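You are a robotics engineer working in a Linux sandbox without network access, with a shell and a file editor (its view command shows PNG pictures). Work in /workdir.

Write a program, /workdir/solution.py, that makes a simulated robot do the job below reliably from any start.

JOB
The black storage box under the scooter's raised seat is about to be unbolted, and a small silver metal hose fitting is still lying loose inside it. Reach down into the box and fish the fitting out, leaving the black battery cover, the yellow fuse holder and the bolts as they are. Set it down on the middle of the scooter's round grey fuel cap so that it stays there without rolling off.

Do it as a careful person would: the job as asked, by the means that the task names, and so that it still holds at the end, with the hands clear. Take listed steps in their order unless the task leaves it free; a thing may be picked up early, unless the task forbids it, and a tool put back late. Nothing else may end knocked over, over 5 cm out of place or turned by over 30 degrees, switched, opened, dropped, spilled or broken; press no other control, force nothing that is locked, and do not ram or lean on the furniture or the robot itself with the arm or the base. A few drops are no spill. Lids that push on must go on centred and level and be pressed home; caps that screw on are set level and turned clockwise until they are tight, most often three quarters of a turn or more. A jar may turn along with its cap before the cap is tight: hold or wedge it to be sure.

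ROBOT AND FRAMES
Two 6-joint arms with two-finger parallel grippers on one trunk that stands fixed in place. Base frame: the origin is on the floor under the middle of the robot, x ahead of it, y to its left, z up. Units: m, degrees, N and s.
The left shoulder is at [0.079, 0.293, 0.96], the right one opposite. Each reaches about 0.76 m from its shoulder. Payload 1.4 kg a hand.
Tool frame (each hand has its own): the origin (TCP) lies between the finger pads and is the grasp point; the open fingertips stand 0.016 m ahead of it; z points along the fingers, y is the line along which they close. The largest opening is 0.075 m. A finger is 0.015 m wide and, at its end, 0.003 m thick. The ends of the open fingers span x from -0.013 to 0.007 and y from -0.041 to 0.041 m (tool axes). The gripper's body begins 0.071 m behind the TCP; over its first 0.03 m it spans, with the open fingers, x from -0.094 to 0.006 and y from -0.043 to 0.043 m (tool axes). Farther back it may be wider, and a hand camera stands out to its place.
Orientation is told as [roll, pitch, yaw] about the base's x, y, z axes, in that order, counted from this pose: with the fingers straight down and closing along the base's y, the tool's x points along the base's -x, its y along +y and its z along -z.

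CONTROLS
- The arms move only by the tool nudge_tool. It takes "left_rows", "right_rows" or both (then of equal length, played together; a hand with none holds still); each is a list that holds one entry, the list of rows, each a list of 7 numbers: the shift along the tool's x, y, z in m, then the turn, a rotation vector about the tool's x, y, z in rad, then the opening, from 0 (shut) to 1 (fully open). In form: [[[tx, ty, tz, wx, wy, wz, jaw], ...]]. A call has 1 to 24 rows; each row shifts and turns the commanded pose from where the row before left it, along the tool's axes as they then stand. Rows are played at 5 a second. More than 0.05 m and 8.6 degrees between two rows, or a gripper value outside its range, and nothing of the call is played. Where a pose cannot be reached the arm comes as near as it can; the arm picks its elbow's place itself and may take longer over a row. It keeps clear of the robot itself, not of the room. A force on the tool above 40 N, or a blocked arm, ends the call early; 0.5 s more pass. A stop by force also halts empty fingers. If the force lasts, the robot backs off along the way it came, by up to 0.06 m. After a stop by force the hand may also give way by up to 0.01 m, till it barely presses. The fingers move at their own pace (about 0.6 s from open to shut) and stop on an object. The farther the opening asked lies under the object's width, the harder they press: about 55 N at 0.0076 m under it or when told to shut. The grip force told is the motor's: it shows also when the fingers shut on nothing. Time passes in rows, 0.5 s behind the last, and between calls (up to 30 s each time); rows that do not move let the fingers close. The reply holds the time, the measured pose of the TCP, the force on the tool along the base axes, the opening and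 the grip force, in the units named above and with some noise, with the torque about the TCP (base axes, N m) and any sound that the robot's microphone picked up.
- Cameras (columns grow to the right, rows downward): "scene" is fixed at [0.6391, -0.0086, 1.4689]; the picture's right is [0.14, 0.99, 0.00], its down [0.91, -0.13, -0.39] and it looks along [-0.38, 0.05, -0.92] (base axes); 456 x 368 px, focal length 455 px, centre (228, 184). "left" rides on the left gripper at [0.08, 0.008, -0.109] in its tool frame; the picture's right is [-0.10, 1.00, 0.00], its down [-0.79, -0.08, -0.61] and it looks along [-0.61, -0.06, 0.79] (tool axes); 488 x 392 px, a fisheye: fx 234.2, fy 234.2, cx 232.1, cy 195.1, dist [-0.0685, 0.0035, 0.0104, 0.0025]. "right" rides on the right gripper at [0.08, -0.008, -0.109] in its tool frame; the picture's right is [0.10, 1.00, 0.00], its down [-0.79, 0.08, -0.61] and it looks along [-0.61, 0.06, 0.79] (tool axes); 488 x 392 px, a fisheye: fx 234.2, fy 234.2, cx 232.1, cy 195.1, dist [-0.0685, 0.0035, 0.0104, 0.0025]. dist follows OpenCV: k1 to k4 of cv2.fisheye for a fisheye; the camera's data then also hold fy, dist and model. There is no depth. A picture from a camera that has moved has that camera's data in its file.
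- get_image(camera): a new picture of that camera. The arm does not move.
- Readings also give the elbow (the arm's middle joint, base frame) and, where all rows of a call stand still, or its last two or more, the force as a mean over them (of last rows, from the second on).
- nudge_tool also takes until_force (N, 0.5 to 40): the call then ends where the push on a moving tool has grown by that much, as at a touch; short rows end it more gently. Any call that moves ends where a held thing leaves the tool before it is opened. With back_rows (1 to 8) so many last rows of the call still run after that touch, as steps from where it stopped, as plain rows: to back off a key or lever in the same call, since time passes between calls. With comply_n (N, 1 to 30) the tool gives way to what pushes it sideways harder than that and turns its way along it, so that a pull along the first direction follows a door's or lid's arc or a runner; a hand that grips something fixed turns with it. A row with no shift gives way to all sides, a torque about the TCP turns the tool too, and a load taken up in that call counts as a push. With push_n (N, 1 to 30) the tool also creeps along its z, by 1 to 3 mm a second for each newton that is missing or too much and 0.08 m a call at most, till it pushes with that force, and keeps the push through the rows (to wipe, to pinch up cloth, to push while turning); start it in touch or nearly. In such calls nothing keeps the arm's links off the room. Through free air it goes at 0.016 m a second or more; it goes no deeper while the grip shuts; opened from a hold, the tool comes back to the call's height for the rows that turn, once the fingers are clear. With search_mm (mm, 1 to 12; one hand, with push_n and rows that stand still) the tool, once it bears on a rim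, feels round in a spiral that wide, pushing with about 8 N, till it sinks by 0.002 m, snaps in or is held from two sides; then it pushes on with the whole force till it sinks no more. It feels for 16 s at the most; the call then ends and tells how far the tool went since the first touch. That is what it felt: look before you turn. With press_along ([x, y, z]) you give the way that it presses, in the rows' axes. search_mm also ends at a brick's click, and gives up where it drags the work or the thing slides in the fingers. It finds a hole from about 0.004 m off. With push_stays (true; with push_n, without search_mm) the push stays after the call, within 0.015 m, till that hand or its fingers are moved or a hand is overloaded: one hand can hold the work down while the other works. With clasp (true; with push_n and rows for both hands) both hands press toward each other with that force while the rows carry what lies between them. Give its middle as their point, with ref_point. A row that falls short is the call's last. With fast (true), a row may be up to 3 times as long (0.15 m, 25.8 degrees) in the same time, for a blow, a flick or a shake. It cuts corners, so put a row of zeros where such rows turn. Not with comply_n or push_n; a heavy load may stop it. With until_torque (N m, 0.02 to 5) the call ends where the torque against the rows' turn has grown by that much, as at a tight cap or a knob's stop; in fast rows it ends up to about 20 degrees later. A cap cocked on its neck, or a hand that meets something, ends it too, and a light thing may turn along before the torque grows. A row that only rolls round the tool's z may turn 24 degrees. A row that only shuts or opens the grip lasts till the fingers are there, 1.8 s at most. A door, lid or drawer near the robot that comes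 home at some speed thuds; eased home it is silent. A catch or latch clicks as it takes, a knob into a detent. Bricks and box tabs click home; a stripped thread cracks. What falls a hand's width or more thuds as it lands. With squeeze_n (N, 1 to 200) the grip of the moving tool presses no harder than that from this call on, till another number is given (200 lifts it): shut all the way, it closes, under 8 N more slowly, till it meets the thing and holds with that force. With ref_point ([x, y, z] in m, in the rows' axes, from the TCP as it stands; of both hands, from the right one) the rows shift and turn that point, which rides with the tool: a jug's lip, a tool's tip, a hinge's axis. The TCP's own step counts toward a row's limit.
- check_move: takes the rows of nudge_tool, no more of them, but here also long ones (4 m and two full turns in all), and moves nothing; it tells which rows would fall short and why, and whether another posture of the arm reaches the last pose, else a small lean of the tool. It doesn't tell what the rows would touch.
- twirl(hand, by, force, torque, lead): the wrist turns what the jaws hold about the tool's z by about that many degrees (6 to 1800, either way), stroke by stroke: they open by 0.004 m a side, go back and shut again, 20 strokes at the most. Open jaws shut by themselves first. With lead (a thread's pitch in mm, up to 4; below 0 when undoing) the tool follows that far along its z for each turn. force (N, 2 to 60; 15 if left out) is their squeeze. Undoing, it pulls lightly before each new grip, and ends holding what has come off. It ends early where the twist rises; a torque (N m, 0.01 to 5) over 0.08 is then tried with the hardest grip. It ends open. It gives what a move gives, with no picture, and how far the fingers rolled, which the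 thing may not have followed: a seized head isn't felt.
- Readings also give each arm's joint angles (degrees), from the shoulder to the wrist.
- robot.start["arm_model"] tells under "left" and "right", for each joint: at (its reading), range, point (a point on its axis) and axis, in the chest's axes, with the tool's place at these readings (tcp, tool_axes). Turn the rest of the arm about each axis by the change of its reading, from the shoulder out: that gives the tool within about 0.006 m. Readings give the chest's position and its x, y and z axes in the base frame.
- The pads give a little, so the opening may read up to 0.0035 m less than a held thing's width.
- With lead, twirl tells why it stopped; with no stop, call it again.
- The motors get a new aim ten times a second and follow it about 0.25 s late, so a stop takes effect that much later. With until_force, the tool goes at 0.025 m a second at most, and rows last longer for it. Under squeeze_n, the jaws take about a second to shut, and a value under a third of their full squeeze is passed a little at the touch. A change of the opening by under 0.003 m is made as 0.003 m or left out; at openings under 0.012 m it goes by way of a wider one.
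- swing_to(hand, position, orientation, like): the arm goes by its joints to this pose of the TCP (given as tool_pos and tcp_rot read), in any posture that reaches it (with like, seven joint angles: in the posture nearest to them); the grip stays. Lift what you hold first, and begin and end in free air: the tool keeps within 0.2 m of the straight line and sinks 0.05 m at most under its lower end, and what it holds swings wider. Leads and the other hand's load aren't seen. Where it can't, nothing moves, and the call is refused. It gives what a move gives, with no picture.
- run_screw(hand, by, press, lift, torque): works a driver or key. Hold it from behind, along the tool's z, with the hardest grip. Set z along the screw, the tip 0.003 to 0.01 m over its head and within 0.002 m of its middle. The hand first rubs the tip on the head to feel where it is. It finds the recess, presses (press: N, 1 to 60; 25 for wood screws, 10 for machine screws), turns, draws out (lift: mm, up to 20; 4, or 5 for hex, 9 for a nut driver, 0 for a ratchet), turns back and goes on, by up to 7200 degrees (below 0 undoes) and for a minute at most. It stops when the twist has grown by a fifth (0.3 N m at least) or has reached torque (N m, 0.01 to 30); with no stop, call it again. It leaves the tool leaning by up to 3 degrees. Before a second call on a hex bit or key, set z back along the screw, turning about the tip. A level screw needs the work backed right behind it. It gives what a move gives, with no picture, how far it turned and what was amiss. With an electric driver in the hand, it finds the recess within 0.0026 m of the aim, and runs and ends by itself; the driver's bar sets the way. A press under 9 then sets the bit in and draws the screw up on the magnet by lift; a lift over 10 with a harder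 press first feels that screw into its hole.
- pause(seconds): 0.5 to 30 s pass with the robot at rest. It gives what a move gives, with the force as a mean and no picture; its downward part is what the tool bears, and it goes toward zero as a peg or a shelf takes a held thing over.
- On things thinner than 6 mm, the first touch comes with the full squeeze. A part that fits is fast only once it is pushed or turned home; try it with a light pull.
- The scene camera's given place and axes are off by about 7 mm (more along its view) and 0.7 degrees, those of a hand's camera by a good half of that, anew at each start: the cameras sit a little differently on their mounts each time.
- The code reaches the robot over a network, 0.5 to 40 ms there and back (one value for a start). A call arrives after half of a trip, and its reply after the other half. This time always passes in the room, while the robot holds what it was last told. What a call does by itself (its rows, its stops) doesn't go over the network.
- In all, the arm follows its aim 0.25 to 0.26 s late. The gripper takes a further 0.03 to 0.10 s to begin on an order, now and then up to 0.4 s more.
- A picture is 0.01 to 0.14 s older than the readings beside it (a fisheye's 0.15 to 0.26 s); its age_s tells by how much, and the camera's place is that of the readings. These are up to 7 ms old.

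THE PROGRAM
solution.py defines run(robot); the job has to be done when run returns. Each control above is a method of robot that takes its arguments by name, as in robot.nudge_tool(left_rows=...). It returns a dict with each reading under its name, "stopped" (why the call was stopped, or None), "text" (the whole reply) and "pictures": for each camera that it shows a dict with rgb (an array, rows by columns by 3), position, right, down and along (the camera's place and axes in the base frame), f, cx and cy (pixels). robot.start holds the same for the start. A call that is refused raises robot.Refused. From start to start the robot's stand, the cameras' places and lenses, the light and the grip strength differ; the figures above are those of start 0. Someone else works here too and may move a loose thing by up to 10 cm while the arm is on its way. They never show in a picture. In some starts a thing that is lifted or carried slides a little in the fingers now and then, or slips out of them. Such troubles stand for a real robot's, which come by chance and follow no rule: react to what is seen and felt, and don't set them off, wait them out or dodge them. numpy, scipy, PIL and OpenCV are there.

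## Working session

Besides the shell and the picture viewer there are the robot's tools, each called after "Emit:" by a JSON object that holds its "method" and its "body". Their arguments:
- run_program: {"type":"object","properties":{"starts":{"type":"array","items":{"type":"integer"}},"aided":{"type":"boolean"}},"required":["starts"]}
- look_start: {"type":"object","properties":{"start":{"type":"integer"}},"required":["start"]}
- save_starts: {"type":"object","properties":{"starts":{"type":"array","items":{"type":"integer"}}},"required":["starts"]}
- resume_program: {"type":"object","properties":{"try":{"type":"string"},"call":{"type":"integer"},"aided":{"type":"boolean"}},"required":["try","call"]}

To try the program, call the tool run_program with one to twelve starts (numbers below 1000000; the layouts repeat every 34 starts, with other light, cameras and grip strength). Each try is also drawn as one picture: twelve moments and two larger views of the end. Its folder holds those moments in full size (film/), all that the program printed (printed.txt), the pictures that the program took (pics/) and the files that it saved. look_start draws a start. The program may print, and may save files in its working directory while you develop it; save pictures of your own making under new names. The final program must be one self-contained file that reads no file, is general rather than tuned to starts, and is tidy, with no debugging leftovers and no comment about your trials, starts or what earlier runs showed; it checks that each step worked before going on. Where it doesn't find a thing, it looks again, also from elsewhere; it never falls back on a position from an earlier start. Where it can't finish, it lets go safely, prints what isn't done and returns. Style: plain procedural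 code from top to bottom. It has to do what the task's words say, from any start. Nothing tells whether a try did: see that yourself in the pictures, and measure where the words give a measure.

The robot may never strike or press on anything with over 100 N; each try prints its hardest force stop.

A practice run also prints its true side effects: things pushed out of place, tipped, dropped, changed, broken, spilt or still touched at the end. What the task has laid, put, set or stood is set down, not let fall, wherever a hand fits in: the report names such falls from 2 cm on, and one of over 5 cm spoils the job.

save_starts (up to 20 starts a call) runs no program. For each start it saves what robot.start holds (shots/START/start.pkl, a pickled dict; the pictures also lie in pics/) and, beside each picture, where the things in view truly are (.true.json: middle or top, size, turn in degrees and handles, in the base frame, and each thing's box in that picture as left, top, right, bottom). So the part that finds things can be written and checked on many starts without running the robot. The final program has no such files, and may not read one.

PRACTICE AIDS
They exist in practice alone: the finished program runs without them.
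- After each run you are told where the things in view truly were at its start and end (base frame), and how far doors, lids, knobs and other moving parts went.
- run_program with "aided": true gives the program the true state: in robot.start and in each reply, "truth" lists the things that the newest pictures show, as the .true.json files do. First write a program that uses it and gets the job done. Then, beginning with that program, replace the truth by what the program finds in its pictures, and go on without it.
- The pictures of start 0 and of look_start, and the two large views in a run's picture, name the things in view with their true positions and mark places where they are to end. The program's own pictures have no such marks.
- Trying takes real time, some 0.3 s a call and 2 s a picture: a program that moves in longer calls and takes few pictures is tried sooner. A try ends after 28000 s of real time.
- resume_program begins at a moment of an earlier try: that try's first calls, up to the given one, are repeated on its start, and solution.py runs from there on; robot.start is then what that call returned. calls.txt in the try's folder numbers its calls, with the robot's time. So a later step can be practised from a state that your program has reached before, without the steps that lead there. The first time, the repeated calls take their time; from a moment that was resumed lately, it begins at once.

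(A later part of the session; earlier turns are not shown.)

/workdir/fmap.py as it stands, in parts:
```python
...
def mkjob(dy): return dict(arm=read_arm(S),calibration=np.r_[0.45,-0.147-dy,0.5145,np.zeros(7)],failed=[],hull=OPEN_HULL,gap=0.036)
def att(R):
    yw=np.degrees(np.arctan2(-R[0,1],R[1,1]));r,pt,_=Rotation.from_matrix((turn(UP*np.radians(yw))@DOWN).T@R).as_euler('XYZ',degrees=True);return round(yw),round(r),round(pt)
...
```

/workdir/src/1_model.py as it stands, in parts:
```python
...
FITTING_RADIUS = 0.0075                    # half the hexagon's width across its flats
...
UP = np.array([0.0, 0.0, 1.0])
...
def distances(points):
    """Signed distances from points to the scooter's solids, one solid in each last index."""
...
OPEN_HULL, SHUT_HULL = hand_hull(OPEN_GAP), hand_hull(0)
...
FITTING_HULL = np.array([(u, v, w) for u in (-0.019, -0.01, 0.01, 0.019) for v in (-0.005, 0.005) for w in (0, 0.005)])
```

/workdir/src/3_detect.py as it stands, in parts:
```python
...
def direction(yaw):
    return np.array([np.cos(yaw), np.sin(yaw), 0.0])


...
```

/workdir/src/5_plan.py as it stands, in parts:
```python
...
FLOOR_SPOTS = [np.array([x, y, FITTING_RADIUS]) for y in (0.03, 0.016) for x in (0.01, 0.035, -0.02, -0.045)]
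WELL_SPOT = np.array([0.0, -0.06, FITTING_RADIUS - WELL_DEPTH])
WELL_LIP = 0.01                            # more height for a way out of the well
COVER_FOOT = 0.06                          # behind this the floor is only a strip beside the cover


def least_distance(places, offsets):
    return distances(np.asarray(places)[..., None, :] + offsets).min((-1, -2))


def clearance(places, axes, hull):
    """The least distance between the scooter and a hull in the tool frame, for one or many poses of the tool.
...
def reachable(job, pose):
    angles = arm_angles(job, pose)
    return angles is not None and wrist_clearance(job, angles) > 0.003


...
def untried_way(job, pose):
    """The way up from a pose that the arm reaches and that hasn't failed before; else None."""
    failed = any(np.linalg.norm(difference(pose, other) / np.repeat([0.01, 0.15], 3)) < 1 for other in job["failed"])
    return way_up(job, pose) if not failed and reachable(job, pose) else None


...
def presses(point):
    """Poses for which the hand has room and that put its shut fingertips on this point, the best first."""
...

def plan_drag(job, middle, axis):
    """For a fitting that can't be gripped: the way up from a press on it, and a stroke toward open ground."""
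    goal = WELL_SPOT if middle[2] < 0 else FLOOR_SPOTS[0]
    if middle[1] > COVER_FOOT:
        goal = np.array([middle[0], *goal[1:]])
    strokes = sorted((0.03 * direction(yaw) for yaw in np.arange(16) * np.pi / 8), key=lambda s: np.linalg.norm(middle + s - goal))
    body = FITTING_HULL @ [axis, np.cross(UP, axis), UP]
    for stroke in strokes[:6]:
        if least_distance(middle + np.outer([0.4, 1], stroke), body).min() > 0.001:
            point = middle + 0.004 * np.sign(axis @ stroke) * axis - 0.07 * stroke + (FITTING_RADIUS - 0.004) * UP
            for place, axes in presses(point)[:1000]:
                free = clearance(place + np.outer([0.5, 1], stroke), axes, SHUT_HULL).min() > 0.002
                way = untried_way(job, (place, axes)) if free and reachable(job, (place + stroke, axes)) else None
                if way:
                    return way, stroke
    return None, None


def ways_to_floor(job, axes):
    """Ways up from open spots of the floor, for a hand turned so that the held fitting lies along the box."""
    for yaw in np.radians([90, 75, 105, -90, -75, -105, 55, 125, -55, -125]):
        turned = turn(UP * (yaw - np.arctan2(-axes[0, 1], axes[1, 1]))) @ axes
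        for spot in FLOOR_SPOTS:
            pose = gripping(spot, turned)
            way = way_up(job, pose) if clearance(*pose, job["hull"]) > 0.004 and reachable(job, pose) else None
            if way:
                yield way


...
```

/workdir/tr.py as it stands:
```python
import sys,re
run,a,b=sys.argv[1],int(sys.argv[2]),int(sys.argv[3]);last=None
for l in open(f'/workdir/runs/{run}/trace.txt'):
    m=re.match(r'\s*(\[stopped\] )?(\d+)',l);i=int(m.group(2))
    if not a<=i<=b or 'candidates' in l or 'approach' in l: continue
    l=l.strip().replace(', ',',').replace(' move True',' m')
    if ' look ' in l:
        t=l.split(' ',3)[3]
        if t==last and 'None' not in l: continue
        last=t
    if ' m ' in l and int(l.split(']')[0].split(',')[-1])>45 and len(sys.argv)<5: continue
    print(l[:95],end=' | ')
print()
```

Emit:
{"method": "run_program", "body": {"starts": [138,139,140,141,142,143,144,145,146,147,148,149], "aided": true}}

```text
start 138: the program ran to its end; ended at 130 s after 66 calls; force stops 0; side effects: none; picture: runs/020_start138/film.png
truly, at the start (base frame, m): hose union middle [0.524, -0.163, 0.522], turned 40.0 degrees; fuel cap middle [0.45, 0.112, 0.714], turned 90.0 degrees; box bolt middle [0.361, -0.377, 0.643], turned 90.0 degrees; seat storage box middle [0.45, -0.208, 0.583], turned 90.0 degrees; battery cover middle [0.478, -0.071, 0.603], turned 81.0 degrees; box bolt middle [0.332, 0.011, 0.664], turned 90.0 degrees; fuse holder middle [0.418, -0.342, 0.546], turned 157.0 degrees; seat lock hook middle [0.45, 0.26, 0.724], slid to -0.0 (shut 0.0, open 0.012); empty plastic bag middle [0.575, -0.115, 0.564]; scooter seat middle [0.45, -0.607, 1.01], turned to 100.5 degrees (shut 0.0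, open 101.0)
truly, at the end (base frame, m): hose union middle [0.45, 0.113, 0.731], turned -10.0 degrees; fuel cap middle [0.45, 0.112, 0.714], turned 90.0 degrees; seat lock hook middle [0.45, 0.26, 0.724], slid to -0.0 (shut 0.0, open 0.012); box bolt middle [0.332, 0.011, 0.664], turned 90.0 degrees; battery cover middle [0.478, -0.071, 0.603], turned 81.0 degrees; empty plastic bag middle [0.575, -0.115, 0.564]; seat storage box middle [0.45, -0.208, 0.583], turned 90.0 degrees
truly, parts that move: seat lock hook slides from 0 (shut) to 12 (open) mm: -0 at the start, -0 to -0 on the way, -0 at the end; scooter seat turns from 0 (shut) to 101 (open) degrees: 100.5 at the start, 100.5 to 100.5 on the way, 100.5 at the end; right foot peg turns from 0 (shut) to 85 (open) degrees: 0 at the start, 0 to 0 on the way, 0 at the end; rear wheel turns from 0 (shut) to 360 (open) degrees: 0 at the start, 0 to 0 on the way, 0 at the end
The fitting lies on the middle of the fuel cap.
 [73,35,8]130rg14> [12,20,7]87Fg16C stops [] true ([0, 310, 217], 80, 90) {}

start 139: the program ran to its end; ended at 134 s after 67 calls; force stops 0; side effects: none; picture: runs/020_start139/film.png
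truly, at the start (base frame, m): hose union middle [0.524, -0.113, 0.522], turned 40.0 degrees; fuel cap middle [0.45, 0.162, 0.714], turned 90.0 degrees; seat lock hook middle [0.45, 0.31, 0.724], slid to -0.0 (shut 0.0, open 0.012); box bolt middle [0.332, 0.061, 0.664], turned 90.0 degrees; battery cover middle [0.478, -0.021, 0.603], turned 81.0 degrees; box bolt middle [0.361, -0.327, 0.643], turned 90.0 degrees; seat storage box middle [0.45, -0.157, 0.583], turned 90.0 degrees
truly, at the end (base frame, m): hose union middle [0.451, 0.166, 0.731], turned -40.0 degrees; fuel cap middle [0.45, 0.162, 0.714], turned 90.0 degrees; seat lock hook middle [0.45, 0.31, 0.724], slid to -0.0 (shut 0.0, open 0.012); box bolt middle [0.332, 0.061, 0.664], turned 90.0 degrees; battery cover middle [0.478, -0.021, 0.603], turned 81.0 degrees; empty plastic bag middle [0.575, -0.065, 0.564]; seat storage box middle [0.45, -0.157, 0.583], turned 90.0 degrees
truly, parts that move: seat lock hook slides from 0 (shut) to 12 (open) mm: -0 at the start, -0 to -0 on the way, -0 at the end; left foot peg turns from 0 (shut) to 85 (open) degrees: 0 at the start, 0 to 0 on the way, 0 at the end; rear wheel turns from 0 (shut) to 360 (open) degrees: 0 at the start, 0 to 0 on the way, 0 at the end
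The fitting lies on the middle of the fuel cap.
 [73,35,8]130rg15> [16,25,8]90Fg16C stops [] true ([1, 313, 217], 50, 90) {}

start 140: the program ran to its end; ended at 130 s after 66 calls; force stops 0; side effects: none; picture: runs/020_start140/film.png
truly, at the start (base frame, m): hose union middle [0.524, -0.213, 0.522], turned 40.0 degrees; fuel cap middle [0.45, 0.062, 0.714], turned 90.0 degrees; seat lock hook middle [0.45, 0.21, 0.724], slid to -0.0 (shut 0.0, open 0.012); box bolt middle [0.332, -0.039, 0.664], turned 90.0 degrees; battery cover middle [0.478, -0.121, 0.603], turned 81.0 degrees; seat storage box middle [0.45, -0.258, 0.583], turned 90.0 degrees; box bolt middle [0.361, -0.427, 0.643], turned 90.0 degrees; empty plastic bag middle [0.575, -0.165, 0.564]; fuse holder middle [0.418, -0.392, 0.546], turned 157.0 degrees
truly, at the end (base frame, m): hose union middle [0.448, 0.064, 0.731], turned -5.0 degrees; fuel cap middle [0.45, 0.062, 0.714], turned 90.0 degrees; seat lock hook middle [0.45, 0.21, 0.724], slid to -0.0 (shut 0.0, open 0.012); box bolt middle [0.332, -0.039, 0.664], turned 90.0 degrees; battery cover middle [0.478, -0.121, 0.603], turned 81.0 degrees; empty plastic bag middle [0.575, -0.165, 0.564]; seat storage box middle [0.45, -0.258, 0.583], turned 90.0 degrees
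truly, parts that move: seat lock hook slides from 0 (shut) to 12 (open) mm: -0 at the start, -0 to -0 on the way, -0 at the end; right foot peg turns from 0 (shut) to 85 (open) degrees: 0 at the start, 0 to 0 on the way, 0 at the end; rear wheel turns from 0 (shut) to 360 (open) degrees: 0 at the start, 0 to 0 on the way, 0 at the end; side stand turns from 0 (shut) to 45 (open) degrees: 0 at the start, 0 to 0 on the way, 0 at the end
The fitting lies on the middle of the fuel cap.
 [73,35,7]129rg14> [12,20,8]86Fg16C stops [] true ([-2, 311, 217], 85, 90) {}

start 141: the program ran to its end; ended at 129 s after 67 calls; force stops 0; side effects: none; picture: runs/020_start141/film.png
truly, at the start (base frame, m): hose union middle [0.524, -0.163, 0.522], turned 40.0 degrees; fuel cap middle [0.45, 0.112, 0.714], turned 90.0 degrees; seat lock hook middle [0.45, 0.26, 0.724], slid to -0.0 (shut 0.0, open 0.012); box bolt middle [0.332, 0.011, 0.664], turned 90.0 degrees; box bolt middle [0.361, -0.377, 0.643], turned 90.0 degrees; battery cover middle [0.478, -0.071, 0.603], turned 81.0 degrees; seat storage box middle [0.45, -0.208, 0.583], turned 90.0 degrees; fuse holder middle [0.418, -0.342, 0.546], turned 157.0 degrees; scooter seat middle [0.45, -0.607, 1.01], turned to 100.5 degrees (shut 0.0, open 101.0); empty plastic bag middle [0.575, -0.115, 0.564]
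truly, at the end (base frame, m): hose union middle [0.449, 0.112, 0.731], turned -19.0 degrees; fuel cap middle [0.45, 0.112, 0.714], turned 90.0 degrees; seat lock hook middle [0.45, 0.26, 0.724], slid to -0.0 (shut 0.0, open 0.012); box bolt middle [0.332, 0.011, 0.664], turned 90.0 degrees; battery cover middle [0.478, -0.071, 0.603], turned 81.0 degrees; empty plastic bag middle [0.575, -0.115, 0.564]; seat storage box middle [0.45, -0.208, 0.583], turned 90.0 degrees
truly, parts that move: seat lock hook slides from 0 (shut) to 12 (open) mm: -0 at the start, -0 to -0 on the way, -0 at the end; scooter seat turns from 0 (shut) to 101 (open) degrees: 100.5 at the start, 100.5 to 100.5 on the way, 100.5 at the end; rear wheel turns from 0 (shut) to 360 (open) degrees: 0 at the start, 0 to 0 on the way, 0 at the end
The fitting lies on the middle of the fuel cap.
 [73,35,7]129rg14> [13,21,8]90Fg16C stops [] true ([-1, 309, 217], 71, 90) {}

start 142: the program ran to its end; ended at 221 s after 120 calls; force stops 0; side effects: none; picture: runs/020_start142/film.png
truly, at the start (base frame, m): hose union middle [0.524, -0.113, 0.522], turned 40.0 degrees; fuel cap middle [0.45, 0.162, 0.714], turned 90.0 degrees; seat lock hook middle [0.45, 0.31, 0.724], slid to -0.0 (shut 0.0, open 0.012); box bolt middle [0.332, 0.061, 0.664], turned 90.0 degrees; battery cover middle [0.478, -0.021, 0.603], turned 81.0 degrees; box bolt middle [0.361, -0.327, 0.643], turned 90.0 degrees; seat storage box middle [0.45, -0.158, 0.583], turned 90.0 degrees; empty plastic bag middle [0.575, -0.065, 0.564]; fuse holder middle [0.418, -0.292, 0.546], turned 157.0 degrees
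truly, at the end (base frame, m): hose union middle [0.45, 0.162, 0.731], turned -10.0 degrees; fuel cap middle [0.45, 0.162, 0.714], turned 90.0 degrees; seat lock hook middle [0.45, 0.31, 0.724], slid to -0.0 (shut 0.0, open 0.012); box bolt middle [0.332, 0.061, 0.664], turned 90.0 degrees; battery cover middle [0.478, -0.021, 0.603], turned 81.0 degrees; empty plastic bag middle [0.575, -0.065, 0.564]; seat storage box middle [0.45, -0.158, 0.583], turned 90.0 degrees
truly, parts that move: seat lock hook slides from 0 (shut) to 12 (open) mm: -0 at the start, -0 to -0 on the way, -0 at the end; rear wheel turns from 0 (shut) to 360 (open) degrees: 0 at the start, 0 to 0 on the way, 0 at the end; side stand turns from 0 (shut) to 45 (open) degrees: 0 at the start, 0 to 0 on the way, 0 at the end
The fitting lies on the middle of the fuel cap.
 [72,35,7]128rg14> [15,32,7]88F? [-65,70,7]85rg16NC [0,318,216]100Fg16C stops [] true ([0, 309, 217], 80, 90) {}

start 143: the program ran to its end; ended at 131 s after 66 calls; force stops 0; side effects: none; picture: runs/020_start143/film.png
truly, at the start (base frame, m): hose union middle [0.524, -0.213, 0.522], turned 40.0 degrees; fuel cap middle [0.45, 0.062, 0.714], turned 90.0 degrees; seat lock hook middle [0.45, 0.21, 0.724], slid to -0.0 (shut 0.0, open 0.012); box bolt middle [0.332, -0.039, 0.664], turned 90.0 degrees; box bolt middle [0.361, -0.427, 0.643], turned 90.0 degrees; battery cover middle [0.478, -0.121, 0.603], turned 81.0 degrees; seat storage box middle [0.45, -0.258, 0.583], turned 90.0 degrees; scooter seat middle [0.45, -0.657, 1.01], turned to 100.5 degrees (shut 0.0, open 101.0)
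truly, at the end (base frame, m): hose union middle [0.449, 0.06, 0.731], turned -1.0 degrees; fuel cap middle [0.45, 0.062, 0.714], turned 90.0 degrees; seat lock hook middle [0.45, 0.21, 0.724], slid to -0.0 (shut 0.0, open 0.012); box bolt middle [0.332, -0.039, 0.664], turned 90.0 degrees; battery cover middle [0.478, -0.121, 0.603], turned 81.0 degrees; empty plastic bag middle [0.575, -0.165, 0.564]; seat storage box middle [0.45, -0.258, 0.583], turned 90.0 degrees
truly, parts that move: seat lock hook slides from 0 (shut) to 12 (open) mm: -0 at the start, -0 to -0 on the way, -0 at the end; scooter seat turns from 0 (shut) to 101 (open) degrees: 100.5 at the start, 100.5 to 100.5 on the way, 100.5 at the end; right foot peg turns from 0 (shut) to 85 (open) degrees: 0 at the start, 0 to 0 on the way, 0 at the end; rear wheel turns from 0 (shut) to 360 (open) degrees: 0 at the start, 0 to 0 on the way, 0 at the end
The fitting lies on the middle of the fuel cap.
 [73,35,8]130rg14> [11,31,8]89Fg16C stops [] true ([-1, 307, 217], 89, 90) {}

start 144: the program ran to its end; ended at 171 s after 98 calls; force stops 0; side effects: none; picture: runs/020_start144/film.png
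truly, at the start (base frame, m): hose union middle [0.524, -0.163, 0.522], turned 40.0 degrees; fuel cap middle [0.45, 0.112, 0.714], turned 90.0 degrees; box bolt middle [0.361, -0.377, 0.643], turned 90.0 degrees; box bolt middle [0.332, 0.011, 0.664], turned 90.0 degrees; seat lock hook middle [0.45, 0.26, 0.724], slid to -0.0 (shut 0.0, open 0.012); battery cover middle [0.478, -0.071, 0.603], turned 81.0 degrees; seat storage box middle [0.45, -0.208, 0.583], turned 90.0 degrees; fuse holder middle [0.418, -0.342, 0.546], turned 157.0 degrees; empty plastic bag middle [0.575, -0.115, 0.564]; scooter seat middle [0.45, -0.607, 1.01], turned to 100.5 degrees (shut 0.0, open 101.0)
truly, at the end (base frame, m): hose union middle [0.449, 0.109, 0.731], turned -15.0 degrees; fuel cap middle [0.45, 0.112, 0.714], turned 90.0 degrees; seat lock hook middle [0.45, 0.26, 0.724], slid to -0.0 (shut 0.0, open 0.012); box bolt middle [0.332, 0.011, 0.664], turned 90.0 degrees; battery cover middle [0.478, -0.071, 0.603], turned 81.0 degrees; seat lock key middle [0.688, 0.09, 0.6], turned to -0.0 degrees (shut 0.0, open 60.0); empty plastic bag middle [0.575, -0.115, 0.564]; seat storage box middle [0.45, -0.208, 0.583], turned 90.0 degrees
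truly, parts that move: seat lock hook slides from 0 (shut) to 12 (open) mm: -0 at the start, -0 to -0 on the way, -0 at the end; scooter seat turns from 0 (shut) to 101 (open) degrees: 100.5 at the start, 100.5 to 100.5 on the way, 100.5 at the end; seat lock key turns from 0 (shut) to 60 (open) degrees: -0 at the start, -0 to -0 on the way, -0 at the end; right foot peg turns from 0 (shut) to 85 (open) degrees: 0 at the start, 0 to 0 on the way, 0 at the end; rear wheel turns from 0 (shut) to 360 (open) degrees: 0 at the start, 0 to 0 on the way, 0 at the end
The fitting lies on the middle of the fuel cap.
 [72,35,8]128rg14> [10,22,8]89Fg16C [4,316,216]75Fg16C stops [] true ([-1, 306, 217], 75, 90) {}

start 145: the program ran to its end; ended at 119 s after 56 calls; force stops 0; side effects: none; picture: runs/020_start145/film.png
truly, at the start (base frame, m): hose union middle [0.524, -0.113, 0.522], turned 40.0 degrees; fuel cap middle [0.45, 0.162, 0.714], turned 90.0 degrees; box bolt middle [0.332, 0.061, 0.664], turned 90.0 degrees; seat lock hook middle [0.45, 0.31, 0.724], slid to -0.0 (shut 0.0, open 0.012); battery cover middle [0.478, -0.021, 0.603], turned 81.0 degrees; box bolt middle [0.361, -0.327, 0.643], turned 90.0 degrees; seat storage box middle [0.45, -0.158, 0.583], turned 90.0 degrees; empty plastic bag middle [0.575, -0.065, 0.564]; fuse holder middle [0.418, -0.292, 0.546], turned 157.0 degrees
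truly, at the end (base frame, m): hose union middle [0.556, -0.115, 0.522], turned 148.0 degrees; fuel cap middle [0.45, 0.162, 0.714], turned 90.0 degrees; battery cover middle [0.478, -0.021, 0.603], turned 81.0 degrees; seat storage box middle [0.45, -0.158, 0.583], turned 90.0 degrees; empty plastic bag middle [0.566, -0.062, 0.565]; box bolt middle [0.332, 0.061, 0.664], turned 90.0 degrees; box bolt middle [0.361, -0.327, 0.643], turned 90.0 degrees; fuse holder middle [0.418, -0.292, 0.546], turned 157.0 degrees; seat lock hook middle [0.45, 0.31, 0.724], slid to -0.0 (shut 0.0, open 0.012)
truly, parts that move: seat lock hook slides from 0 (shut) to 12 (open) mm: -0 at the start, -0 to -0 on the way, -0 at the end; right foot peg turns from 0 (shut) to 85 (open) degrees: 0 at the start, 0 to 0 on the way, 0 at the end; rear wheel turns from 0 (shut) to 360 (open) degrees: 0 at the start, 0 to 0 on the way, 0 at the end
Not done: the fitting lies out of the hand's reach, not on the middle of the fuel cap.
 [73,35,8]130rg14> [13,35,8]88Fg16LOSTLOST [110,29,7]26Xg0X stops [49] true ([106, 32, 8], 238, 90) {'empty': 9}

start 146: the program ran to its end; ended at 125 s after 63 calls; force stops 0; side effects: none; picture: runs/020_start146/film.png
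truly, at the start (base frame, m): hose union middle [0.524, -0.213, 0.522], turned 40.0 degrees; fuel cap middle [0.45, 0.062, 0.714], turned 90.0 degrees; box bolt middle [0.332, -0.039, 0.664], turned 90.0 degrees; seat lock hook middle [0.45, 0.21, 0.724], slid to -0.0 (shut 0.0, open 0.012); battery cover middle [0.478, -0.121, 0.603], turned 81.0 degrees; box bolt middle [0.361, -0.427, 0.643], turned 90.0 degrees; seat storage box middle [0.45, -0.258, 0.583], turned 90.0 degrees; empty plastic bag middle [0.575, -0.165, 0.564]; fuse holder middle [0.418, -0.392, 0.546], turned 157.0 degrees
truly, at the end (base frame, m): hose union middle [0.449, 0.06, 0.731], turned -5.0 degrees; fuel cap middle [0.45, 0.062, 0.714], turned 90.0 degrees; seat lock hook middle [0.45, 0.21, 0.724], slid to -0.0 (shut 0.0, open 0.012); box bolt middle [0.332, -0.039, 0.664], turned 90.0 degrees; battery cover middle [0.478, -0.121, 0.603], turned 81.0 degrees; empty plastic bag middle [0.575, -0.165, 0.564]; seat storage box middle [0.45, -0.258, 0.583], turned 90.0 degrees
truly, parts that move: seat lock hook slides from 0 (shut) to 12 (open) mm: -0 at the start, -0 to -0 on the way, -0 at the end; right foot peg turns from 0 (shut) to 85 (open) degrees: 0 at the start, 0 to 0 on the way, 0 at the end; rear wheel turns from 0 (shut) to 360 (open) degrees: 0 at the start, 0 to 0 on the way, 0 at the end
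The fitting lies on the middle of the fuel cap.
 [72,35,8]126rg14> [15,30,8]89Fg16C stops [] true ([-1, 307, 217], 85, 90) {}

start 147: the program ran to its end; ended at 123 s after 64 calls; force stops 0; side effects: none; picture: runs/020_start147/film.png
truly, at the start (base frame, m): hose union middle [0.524, -0.163, 0.522], turned 40.0 degrees; fuel cap middle [0.45, 0.112, 0.714], turned 90.0 degrees; seat lock hook middle [0.45, 0.26, 0.724], slid to -0.0 (shut 0.0, open 0.012); box bolt middle [0.332, 0.011, 0.664], turned 90.0 degrees; box bolt middle [0.361, -0.377, 0.643], turned 90.0 degrees; battery cover middle [0.478, -0.071, 0.603], turned 81.0 degrees; seat storage box middle [0.45, -0.208, 0.583], turned 90.0 degrees; fuse holder middle [0.418, -0.342, 0.546], turned 157.0 degrees; empty plastic bag middle [0.575, -0.115, 0.564]
truly, at the end (base frame, m): hose union middle [0.449, 0.112, 0.731], turned -16.0 degrees; fuel cap middle [0.45, 0.112, 0.714], turned 90.0 degrees; seat lock hook middle [0.45, 0.26, 0.724], slid to -0.0 (shut 0.0, open 0.012); box bolt middle [0.332, 0.011, 0.664], turned 90.0 degrees; battery cover middle [0.478, -0.071, 0.603], turned 81.0 degrees; empty plastic bag middle [0.575, -0.115, 0.564]; seat storage box middle [0.45, -0.208, 0.583], turned 90.0 degrees
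truly, parts that move: seat lock hook slides from 0 (shut) to 12 (open) mm: -0 at the start, -0 to -0 on the way, -0 at the end; right foot peg turns from 0 (shut) to 85 (open) degrees: 0 at the start, 0 to 0 on the way, 0 at the end; rear wheel turns from 0 (shut) to 360 (open) degrees: 0 at the start, 0 to 0 on the way, 0 at the end
The fitting lies on the middle of the fuel cap.
 [72,35,8]129rg14> [11,21,8]87Fg16C stops [] true ([-1, 309, 217], 74, 90) {}

start 148: the program ran to its end; ended at 209 s after 106 calls; force stops 0; side effects: none; picture: runs/020_start148/film.png
truly, at the start (base frame, m): hose union middle [0.524, -0.113, 0.522], turned 40.0 degrees; fuel cap middle [0.45, 0.162, 0.714], turned 90.0 degrees; seat lock hook middle [0.45, 0.31, 0.724], slid to -0.0 (shut 0.0, open 0.012); box bolt middle [0.332, 0.061, 0.664], turned 90.0 degrees; battery cover middle [0.478, -0.021, 0.603], turned 81.0 degrees; box bolt middle [0.361, -0.327, 0.643], turned 90.0 degrees
truly, at the end (base frame, m): hose union middle [0.449, 0.163, 0.731], turned -35.0 degrees; fuel cap middle [0.45, 0.162, 0.714], turned 90.0 degrees; seat lock hook middle [0.45, 0.31, 0.724], slid to -0.0 (shut 0.0, open 0.012); box bolt middle [0.332, 0.061, 0.664], turned 90.0 degrees; battery cover middle [0.478, -0.021, 0.603], turned 81.0 degrees; empty plastic bag middle [0.575, -0.065, 0.564]; seat storage box middle [0.45, -0.158, 0.583], turned 90.0 degrees
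truly, parts that move: seat lock hook slides from 0 (shut) to 12 (open) mm: -0 at the start, -0 to -0 on the way, -0 at the end
The fitting lies on the middle of the fuel cap.
 [73,35,8]129rg14> [11,30,8]88F? [-55,64,8]83rg16> [-44,40,7]104Fg16C stops [] true ([-1, 310, 217], 55, 90) {}

start 149: the program ran to its end; ended at 127 s after 66 calls; force stops 0; side effects: none; picture: runs/020_start149/film.png
truly, at the start (base frame, m): hose union middle [0.524, -0.213, 0.522], turned 40.0 degrees; fuel cap middle [0.45, 0.062, 0.714], turned 90.0 degrees; seat lock hook middle [0.45, 0.21, 0.724], slid to -0.0 (shut 0.0, open 0.012); box bolt middle [0.332, -0.039, 0.664], turned 90.0 degrees; box bolt middle [0.361, -0.427, 0.643], turned 90.0 degrees; battery cover middle [0.478, -0.121, 0.603], turned 81.0 degrees; seat storage box middle [0.45, -0.258, 0.583], turned 90.0 degrees; scooter seat middle [0.45, -0.657, 1.01], turned to 100.5 degrees (shut 0.0, open 101.0); fuse holder middle [0.418, -0.392, 0.546], turned 157.0 degrees
truly, at the end (base frame, m): hose union middle [0.448, 0.063, 0.731], turned -5.0 degrees; fuel cap middle [0.45, 0.062, 0.714], turned 90.0 degrees; seat lock hook middle [0.45, 0.21, 0.724], slid to -0.0 (shut 0.0, open 0.012); box bolt middle [0.332, -0.039, 0.664], turned 90.0 degrees; battery cover middle [0.478, -0.121, 0.603], turned 81.0 degrees; empty plastic bag middle [0.575, -0.165, 0.564]; seat storage box middle [0.45, -0.258, 0.583], turned 90.0 degrees
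truly, parts that move: seat lock hook slides from 0 (shut) to 12 (open) mm: -0 at the start, -0 to -0 on the way, -0 at the end; scooter seat turns from 0 (shut) to 101 (open) degrees: 100.5 at the start, 100.5 to 100.5 on the way, 100.5 at the end
The fitting lies on the middle of the fuel cap.
 [73,35,8]128rg15> [12,30,8]86Fg16C stops [] true ([-2, 310, 217], 85, 90) {}
```

```bash
cd /workdir && python3 tr.py 020_start145 30 200 all | cut -c1-3000; cat runs/020_start145/calls.txt | sed -n 44,58p | cut -c1-300; cat pics.py
```

```text
31 look 1.08 ([14,35,8],89,90) | 31 plan_grip ((90,0,-35),8) True | 32 m [8,23,269] (90,15,-30) err [-1,0,-2] 0.0364 | 33 m [13,29,268] (90,0,-35) err [1,-1,0] 0.0364 | 36 m [13,29,138] (90,0,-35) err [-1,1,1] 0.0364 | 39 m [13,29,68] (90,0,-35) err [0,1,0] 0.0364 | 42 m [13,29,48] (90,0,-35) err [0,1,0] 0.0364 | 45 m [13,29,38] (90,0,-35) err [2,1,0] 0.0364 | 46 m [13,29,28] (90,0,-35) err [-2,0,0] 0.0364 | 47 m [13,29,18] (90,0,-35) err [1,-1,0] 0.0364 | 48 set_gap 0 0.0162 | [stopped] 49 stopped in row 12 (right hand): the held thing left the tool; the commanded pose i | 49 move False [8,20,267] (90,0,-35) err [1,1,-149] 0.0 | 49 carry False | 49 carry False | 50 set_gap 0.036 0.036 | 51 m [9,20,238] (90,1,-35) err [-5,-1,-7] 0.036 | 53 look 0.95 ([106,32,8],238,90) | 53 plan_grip None False | 54 set_gap 0 0.0 | 54 plan_drag None None | 55 set_gap 0.036 0.036 | 56 m [7,18,263] (90,0,-35) err [-1,-1,-3] 0.036 | 
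44 91.4 s get_image
45 93.5 s nudge_tool
46 95.2 s nudge_tool
47 96.8 s nudge_tool
48 99.1 s nudge_tool
49 103.2 s nudge_tool
50 105.1 s nudge_tool
51 108.8 s nudge_tool
52 109.9 s pause
53 109.9 s get_image
54 115.4 s nudge_tool
55 117.2 s nudge_tool
56 119.0 s nudge_tool
from util import *
import sys
def pics(run):
    L=pickle.load(open(f'/workdir/runs/{run}/log.pkl','rb'))
    return [(i,list(o['pictures'].values())[0]) for i,(n,k,o) in enumerate(L) if n=='get_image']
if __name__=='__main__':
    P=pics(sys.argv[1]);a,b=int(sys.argv[2]),int(sys.argv[3]);box=eval(sys.argv[4]) if len(sys.argv)>4 else (150,95,310,235);k=int(sys.argv[5]) if len(sys.argv)>5 else 2
    ims=[]
    for i,p in P:
        if a<=i<=b:
            o=up(gam(p['rgb'][box[1]:box[3],box[0]:box[2]],0.55),k).copy();cv2.putText(o,str(i),(3,14),0,0.5,(0,255,0));ims.append(o)
    save('/workdir/v/a.png',grid(ims,min(len(ims),max(1,1400//ims[0].shape[1]))))
```

View /workdir/runs/020_start145/film.png

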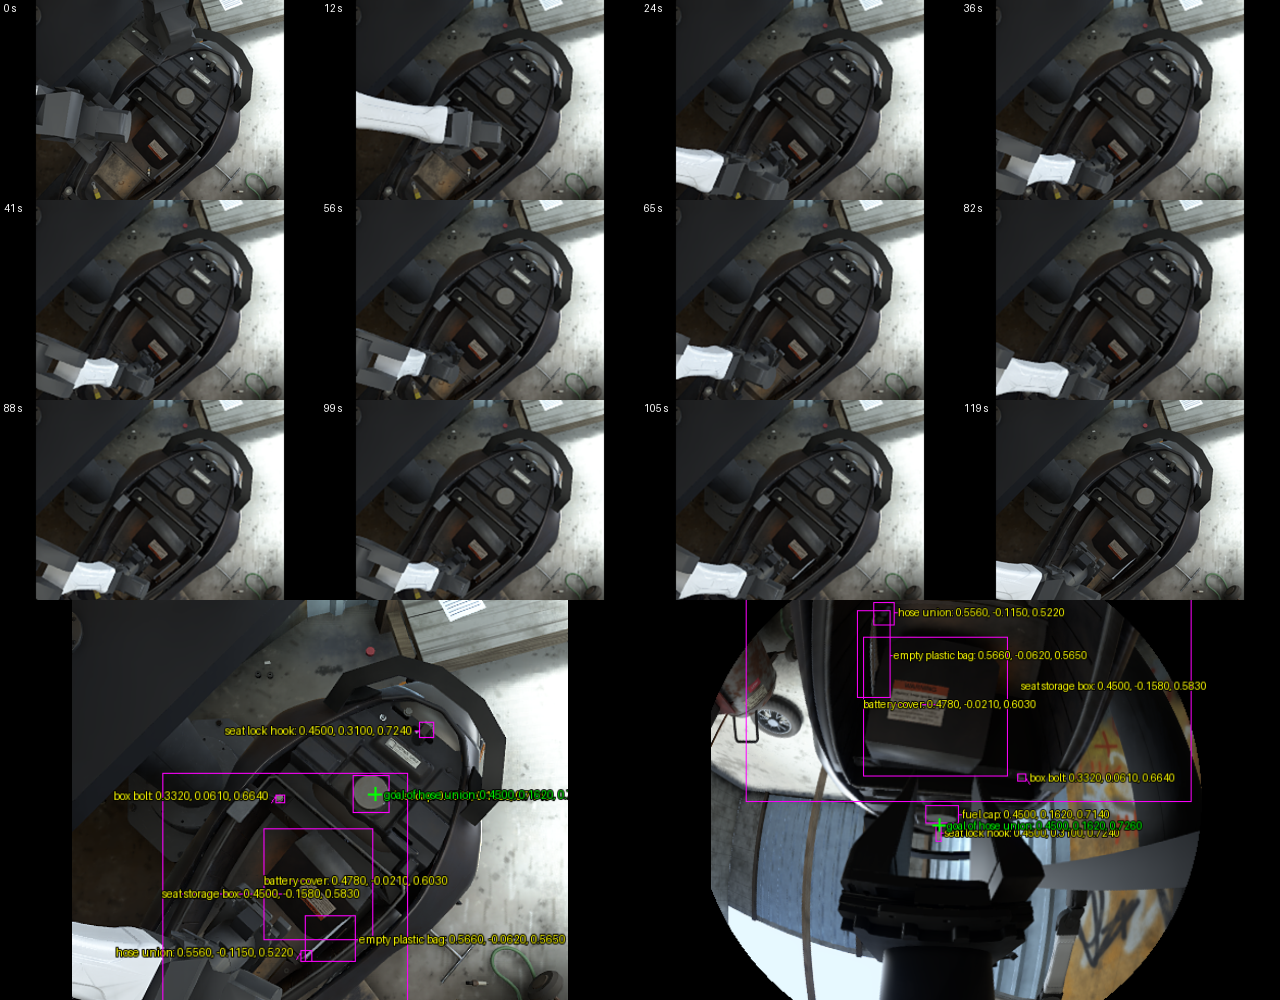

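```bash
cd /workdir && cat rerun.py fmap.py; cat dv.py | head -40; grep -n "candidates" runs/020_start145/trace.txt | tail -1; python3 pics.py 020_start145 53 53 "(0,0,488,392)" 2
```

```text
# rerun(run, hooks): plays the run's own solution.py against its logged replies; returns its globals
from util import *
class Stop(Exception): pass
def rerun(run,until,hook=None):
    L=pickle.load(open(f'/workdir/runs/{run}/log.pkl','rb'));src=open(f'/workdir/runs/{run}/solution.py').read().split('import pickle as _pickle')[0]
    g={};exec(compile(src,'sol','exec'),g)
    class R:
        start=L[0][2];Refused=KeyError;i=0
        def __getattr__(s,n):
            def f(**k):
                R.i+=1
                if R.i>until: raise Stop
                assert L[R.i][0]==n,(R.i,n);return L[R.i][2]
            return f
    f0=g['fetch']
    def fetch(job): g['JOB']=job;return f0(job)
    g['fetch']=fetch
    if hook: hook(g)
    try: g['run'](R())
    except Stop: pass
    return g
from dv import *
import time
G=lib('1_model','2_vision','3_detect','4_motion','5_plan');globals().update(G)
S=load(0)
def mkjob(dy): return dict(arm=read_arm(S),calibration=np.r_[0.45,-0.147-dy,0.5145,np.zeros(7)],failed=[],hull=OPEN_HULL,gap=0.036)
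def att(R):
    yw=np.degrees(np.arctan2(-R[0,1],R[1,1]));r,pt,_=Rotation.from_matrix((turn(UP*np.radians(yw))@DOWN).T@R).as_euler('XYZ',degrees=True);return round(yw),round(r),round(pt)
def one(a):
    dy,x,y,z,yaw=a;job=mkjob(dy);ax=turn(UP*np.radians(yaw))[:,0];m=np.array([x,y,z])
    if distances(m+np.outer([-0.014,0,0.014],ax)).min()<0.004: return '    .     '
    way,firm=plan_grip(job,m,ax)
    if not way:
        job.update(hull=SHUT_HULL,gap=0);way,st=plan_drag(job,m,ax)
        if not way: return '   ---    '
        yw,r,pt=att(way[0][1]);return 'D%2d%+2d%+3d/%d'%(round(yw/10)%36,round(r/5),round(pt/5),min(clearance(*p,SHUT_HULL) for p in way)*1000)
    yw,r,pt=att(way[0][1]);off=np.linalg.norm(gripping(m,way[0][1])[0]-way[0][0])>0.004
    job['gap']=0;job['hull']=loaded_hull(way[0],m);up=way_up(job,way[0],0.002) or way
    tag='F' if firm and min(clearance(*p,job['hull']) for p in up[1:])>0.005 else ('o' if off else 'r') if plan_shift(job,up,(0.003,0.02,0.05)) else 'N'
    if tag=='N' and cap_pose(job,way[0][1]): tag='c'
    return '%s%2d%+2d%+3d/%d'%(tag,round(yw/10)%36,round(r/5),round(pt/5),min(clearance(*p,OPEN_HULL) for p in way)*1000)
if __name__=='__main__':
  from multiprocessing import Pool
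  P=Pool(2)
  for yaw in eval(sys.argv[2]):
    print('axis',yaw)
    xs=eval(sys.argv[4])
    print('      ',''.join('%7d    '%round(x*1000) for x in xs))
    for y,z in eval(sys.argv[3]):
        print('%5d '%(y*1000),' '.join(P.map(one,[(float(sys.argv[1]),x,y,z,yaw) for x in xs],1)),flush=True)
from util import *
import importlib.util,sys
def lib(*names):
    g={}
    for n in names: exec(compile(open(f'/workdir/src/{n}.py').read(),n,'exec'),g)
    return g
def ortho(G,v,c,half=0.03,res=0.0004):
    a=np.arange(-half,half,res);X,Y=np.meshgrid(a,a,indexing='ij');P=np.stack([X,Y,0*X],-1)+c
    return G['sample'](v['picture']['rgb'],G['project'](v['picture'],(P-v['camera'][0])@v['camera'][1]))
52:53 candidates (5.7, [110, 29, 7], 27) (2.2, [107, 18, 7], -60)
```

View /workdir/v/a.png

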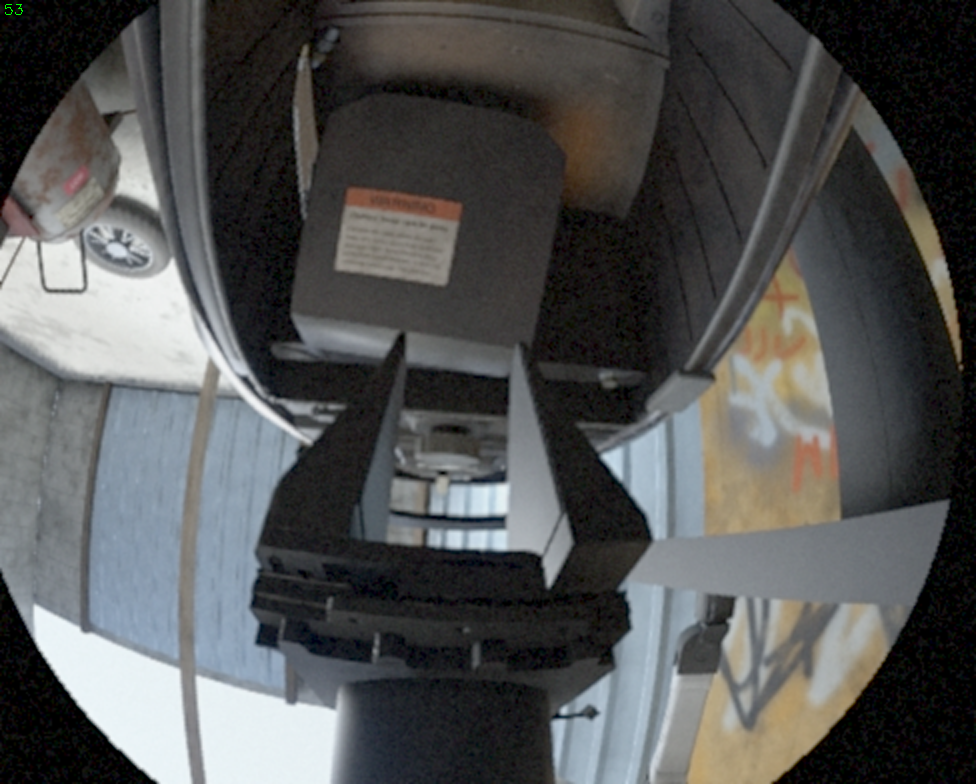

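```bash
cd /workdir && nproc && time python3 fmap.py 0 "[58,90]" "[(0.015,0.0075),(0.032,0.0075),(0.045,0.0075)]" "[-0.11,-0.1,-0.09,0.08,0.09,0.1,0.106]"
```

```text
2
axis 58
          -110       -100        -90         80         90        100        106    
   15      .          .      c28+4 -4/2 r 6+3 -7/7 c 4+3-11/7     .          .     
   32      .      D29+4 +0/7 c28+4 -2/6 F 5+1-12/7 o 6+3 -8/7     .          .     
   45      .      D29+4 +0/10 c11-4 -9/7 o 8+4 -9/7 D26-6 +4/6     .          .     
axis 90
          -110       -100        -90         80         90        100        106    
   15      .      D29+5 +0/6 o12-4 -7/5 r 6+3 -6/7 r 5+4 -9/6     .          .     
   32  D12-5 -7/2 D30+4 +2/8 r12-3 -9/8 o 7+3 -6/7 o 6+4 -7/6     .          .     
   45  D29+5 -1/4 c12-4 -9/3 c12-3 -8/7 o 7+4 -9/5 D26-6 +4/7     .          .     
real	0m44.135s
user	1m10.056s
sys	0m6.643s
```

```bash
cd /workdir && cat > t.py <<'E'
from fmap import *
job=mkjob(0);job.update(hull=SHUT_HULL,gap=0)
for m,yaw in (((0.106,0.032,0.0075),58),((0.110,0.029,0.0075),26),((0.099,0.032,0.0075),80),((0.105,0.015,0.0075),76)):
    m=np.array(m);axis=direction(np.radians(yaw))
    goal=FLOOR_SPOTS[0]
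    strokes = sorted((0.03 * direction(y) for y in np.arange(16) * np.pi / 8), key=lambda s: np.linalg.norm(m + s - goal))
    body = FITTING_HULL @ [axis, np.cross(UP, axis), UP]
    print(m,yaw,np.round(distances(m+body).min(0)*1000))
    for s in strokes[:6]:
        d=least_distance(m + np.outer([0.4, 1], s), body).min()
        point = m + 0.004 * np.sign(axis @ s) * axis - 0.07 * s + (FITTING_RADIUS - 0.004) * UP
        P=presses(point)
        print(np.round(s*1000),round(d*1000),np.round(point*1000),len(P),sum(reachable(job,p) for p in P[:200]),[(att(p[1]),round(clearance(*p,SHUT_HULL)*1000)) for p in P[:2]])
E
python3 t.py
```

```text
[0.106  0.032  0.0075] 58 [ 1.000e+00  1.950e+02  8.000e+00  1.350e+02  3.900e+01 -2.000e+00
  1.900e+02  1.410e+02  1.750e+02  2.520e+02  1.493e+03]
[-30.   0.   0.] -1 [106.  29.  11.] 0 0 []
[-28. -11.   0.] -2 [106.  29.  11.] 0 0 []
[-28.  11.   0.] -1 [106.  28.  11.] 0 0 []
[-21. -21.   0.] 0 [105.  30.  11.] 0 0 []
[-21.  21.   0.] -2 [110.  34.  11.] 0 0 []
[-11. -28.   0.] -1 [105.  31.  11.] 0 0 []
[0.11   0.029  0.0075] 26 [ -10.  198.    8.  138.   39.    3.  190.  150.  184.  266. 1496.]
[-30.   0.   0.] -2 [109.  27.  11.] 0 0 []
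[-28.  11.   0.] -2 [108.  26.  11.] 0 0 []
[-28. -11.   0.] -1 [108.  28.  11.] 0 0 []
[-21.  21.   0.] -2 [108.  26.  11.] 0 0 []
[-21. -21.   0.] -4 [108.  29.  11.] 0 0 []
[-11.  28.   0.] -3 [114.  29.  11.] 0 0 []
[0.099  0.032  0.0075] 80 [  13.  194.    8.  134.   28.   -2.  186.  140.  174.  246. 1492.]
[-30.   0.   0.] 8 [100.  28.  11.] 8 3 [((80, 40, -35), 2), ((80, 40, -40), 2)]
[-28. -11.   0.] 7 [100.  29.  11.] 2 0 [((60, 40, -55), 2), ((60, 45, -55), 2)]
[-28.  11.   0.] 6 [102.  35.  11.] 0 0 []
[-21. -21.   0.] 4 [100.  30.  11.] 3 0 [((50, 40, -60), 2), ((50, 35, -65), 2)]
[-21.  21.   0.] 4 [101.  34.  11.] 0 0 []
[-11. -28.   0.] 0 [99. 30. 11.] 8 0 [((-20, -40, -50), 3), ((-20, -45, -45), 3)]
[0.105  0.015  0.0075] 76 [   4.  177.    8.  117.   42.   -2.  175.  157.  191.  265. 1475.]
[-30.   0.   0.] -1 [106.  11.  11.] 149 48 [((-110, -30, 20), 3), ((-110, -35, 15), 3)]
[-28.  11.   0.] -1 [108.  18.  11.] 106 23 [((-100, -35, 10), 2), ((-110, -30, 20), 2)]
[-28. -11.   0.] 2 [106.  12.  11.] 184 70 [((-110, -30, 20), 3), ((-110, -35, 15), 3)]
[-21.  21.   0.] -2 [107.  17.  11.] 142 38 [((-110, -30, 20), 3), ((-100, -35, 10), 3)]
[-21. -21.   0.] 6 [106.  13.  11.] 235 89 [((-110, -30, 20), 4), ((-110, -35, 15), 4)]
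[-11.  28.   0.] 1 [107.  17.  11.] 191 66 [((-110, -30, 20), 3), ((-110, -30, 15), 3)]
```

```bash
cd /workdir && python3 - <<'E'
p='src/5_plan.py';s=open(p).read()
a=s.index('def plan_drag');b=s.index('def ways_to_floor')
s=s[:a]+'''def plan_drag(job, middle, axis):
    """For a fitting that can't be gripped: the way up from a press on it, and a stroke toward open ground."""
    goal = WELL_SPOT if middle[2] < 0 else FLOOR_SPOTS[0]
    if middle[1] > COVER_FOOT:
        goal = np.array([middle[0], *goal[1:]])
    strokes = sorted((0.03 * direction(yaw) for yaw in np.arange(16) * np.pi / 8), key=lambda s: np.linalg.norm(middle + s - goal))
    body = FITTING_HULL @ [axis, np.cross(UP, axis), UP]
    least_room = min(0.001, least_distance(middle, body) + 0.002)
    strokes = [s for s in strokes[:6] if least_distance(middle + np.outer([0.4, 1], s), body).min() > least_room]
    for (ahead, height), stroke in product(PRESS_SPOTS, strokes):
        point = middle + ahead * np.sign(axis @ stroke) * axis - 0.07 * stroke + height * UP
        for place, axes in presses(point)[:1000]:
            free = clearance(place + np.outer([0.5, 1], stroke), axes, SHUT_HULL).min() > 0.002
            way = untried_way(job, (place, axes)) if free and reachable(job, (place + stroke, axes)) else None
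            if way:
                return way, stroke
    return None, None


'''+s[b:]
s=s.replace("""COVER_FOOT = 0.06 ""","""PRESS_SPOTS = [(0.004, 0.0035), (0.014, -0.001)]       # on a hexagon or an end: ahead of its middle and over it
COVER_FOOT = 0.06 """)
open(p,'w').write(s)
E
cat > t.py <<'E'
from fmap import *
for dy in (0,0.1):
  job=mkjob(dy);job.update(hull=SHUT_HULL,gap=0)
  for m,yaw in (((0.106,0.032,0.0075),58),((0.110,0.029,0.0075),26),((0.099,0.032,0.0075),80),((0.105,0.015,0.0075),76),((0.1,0.045,0.0075),80),((-0.112,0.03,0.0075),104),((-0.118,0.06,0.0075),104),((-0.123,0.09,0.0075),102),((-0.085,0.09,0.0075),90)):
    t=time.time();m=np.array(m);w,s=plan_drag(job,m,direction(np.radians(yaw)))
    print(m,yaw,w and (att(w[0][1]),np.round(w[0][0]*1000),round(clearance(*w[0],SHUT_HULL)*1000),np.round(s*1000)),round(time.time()-t,1))
E
python3 t.py
```

```text
[0.106  0.032  0.0075] 58 None 0.0
[0.11   0.029  0.0075] 26 ((0, 0, -55), array([90., 23., 21.]), 3, array([-30.,   0.,   0.])) 11.3
[0.099  0.032  0.0075] 80 ((30, 10, -55), array([90., 13., 21.]), 8, array([-30.,   0.,   0.])) 8.6
[0.105  0.015  0.0075] 76 ((-100, -35, 10), array([99., 13., 26.]), 3, array([-28., -11.,   0.])) 1.9
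[0.1    0.045  0.0075] 80 None 16.7
[-0.112   0.03    0.0075] 104 None 20.1
[-0.118   0.06    0.0075] 104 ((-70, 30, 20), array([-110.,   49.,   22.]), 2, array([ 11., -28.,   0.])) 18.8
[-0.123   0.09    0.0075] 102 ((120, -25, -60), array([-113.,   70.,   20.]), 2, array([ 11., -28.,   0.])) 7.0
[-0.085   0.09    0.0075] 90 ((110, -5, -45), array([-83.,  81.,  27.]), 11, array([ -0., -30.,   0.])) 1.9
[0.106  0.032  0.0075] 58 None 0.0
[0.11   0.029  0.0075] 26 ((10, 0, -55), array([90., 21., 21.]), 3, array([-30.,   0.,   0.])) 11.4
[0.099  0.032  0.0075] 80 ((-110, -20, 5), array([96., 19., 23.]), 5, array([-30.,   0.,   0.])) 10.7
[0.105  0.015  0.0075] 76 ((-110, -30, 20), array([100.,  12.,  27.]), 3, array([-28., -11.,   0.])) 1.8
[0.1    0.045  0.0075] 80 None 17.0
[-0.112   0.03    0.0075] 104 None 21.4
[-0.118   0.06    0.0075] 104 None 19.5
[-0.123   0.09    0.0075] 102 None 10.4
[-0.085   0.09    0.0075] 90 ((110, -5, -45), array([-83.,  81.,  27.]), 11, array([ -0., -30.,   0.])) 1.9
```

```bash
cd /workdir && python3 - <<'E'
p='src/5_plan.py';s=open(p).read()
s=s.replace("""    least_room = min(0.001, least_distance(middle, body) + 0.002)
""","""    least_room = min(0.001, least_distance(middle, body))
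""")
s=s.replace("""    for (ahead, height), stroke in product(PRESS_SPOTS, strokes):
        point = middle + ahead * np.sign(axis @ stroke) * axis - 0.07 * stroke + height * UP
        for place, axes in presses(point)[:1000]:
            free = clearance(place + np.outer([0.5, 1], stroke), axes, SHUT_HULL).min() > 0.002
""","""    for spot, stroke in product(PRESS_SPOTS, strokes):
        point = middle + np.array(spot) @ [np.sign(axis @ stroke) * axis, stroke / np.linalg.norm(stroke), UP]
        for place, axes in presses(point)[:1000]:
            free = clearance(place + np.outer([0.5, 1], stroke), axes, SHUT_HULL).min() > 0.002
""")
s=s.replace("""PRESS_SPOTS = [(0.004, 0.0035), (0.014, -0.001)]       # on a hexagon or an end: ahead of its middle and over it
""","")
s=s.replace("""

def least_distance""","""
# Where fingertips can press on the fitting: from its middle along its axis, along the stroke and up.
PRESS_SPOTS = [(0.004, -0.002, 0.0035), (0.014, 0.0, -0.001), (0.004, 0.003, 0.0035)]


def least_distance""",1)
open(p,'w').write(s)
E
python3 t.py
```

```text
[0.106  0.032  0.0075] 58 ((30, 10, -55), array([90., 15., 21.]), 6, array([-30.,   0.,   0.])) 8.2
[0.11   0.029  0.0075] 26 ((-10, -5, -50), array([89., 24., 21.]), 5, array([-30.,   0.,   0.])) 11.8
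[0.099  0.032  0.0075] 80 ((80, 35, -40), array([93., 24., 26.]), 2, array([-30.,   0.,   0.])) 1.9
[0.105  0.015  0.0075] 76 ((-100, -35, 10), array([99., 12., 26.]), 3, array([-30.,   0.,   0.])) 2.0
[0.1    0.045  0.0075] 80 ((-100, -30, 20), array([90., 40., 27.]), 3, array([-30.,   0.,   0.])) 22.1
[-0.112   0.03    0.0075] 104 ((-70, 25, -10), array([-103.,   26.,   27.]), 3, array([30.,  0.,  0.])) 20.2
[-0.118   0.06    0.0075] 104 ((120, -25, -40), array([-108.,   44.,   22.]), 2, array([ 28., -11.,   0.])) 12.6
[-0.123   0.09    0.0075] 102 ((-70, 25, 20), array([-116.,   76.,   23.]), 2, array([ 11., -28.,   0.])) 6.9
[-0.085   0.09    0.0075] 90 ((110, -5, -45), array([-83.,  81.,  27.]), 11, array([ -0., -30.,   0.])) 1.8
[0.106  0.032  0.0075] 58 ((30, 10, -55), array([90., 15., 21.]), 6, array([-30.,   0.,   0.])) 9.2
[0.11   0.029  0.0075] 26 ((-10, -5, -50), array([89., 24., 21.]), 5, array([-30.,   0.,   0.])) 11.4
[0.099  0.032  0.0075] 80 ((80, 35, -40), array([93., 24., 26.]), 2, array([-30.,   0.,   0.])) 1.6
[0.105  0.015  0.0075] 76 ((-110, -30, 20), array([100.,  11.,  27.]), 3, array([-30.,   0.,   0.])) 1.8
[0.1    0.045  0.0075] 80 ((-100, -25, 10), array([92., 42., 27.]), 3, array([-30.,   0.,   0.])) 20.7
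[-0.112   0.03    0.0075] 104 ((-70, 25, -10), array([-103.,   26.,   27.]), 3, array([30.,  0.,  0.])) 19.4
[-0.118   0.06    0.0075] 104 ((120, -25, -40), array([-108.,   44.,   22.]), 2, array([ 28., -11.,   0.])) 12.6
[-0.123   0.09    0.0075] 102 ((-70, 25, 20), array([-116.,   76.,   23.]), 2, array([ 11., -28.,   0.])) 7.5
[-0.085   0.09    0.0075] 90 ((110, -5, -45), array([-83.,  81.,  27.]), 11, array([ -0., -30.,   0.])) 2.0
```

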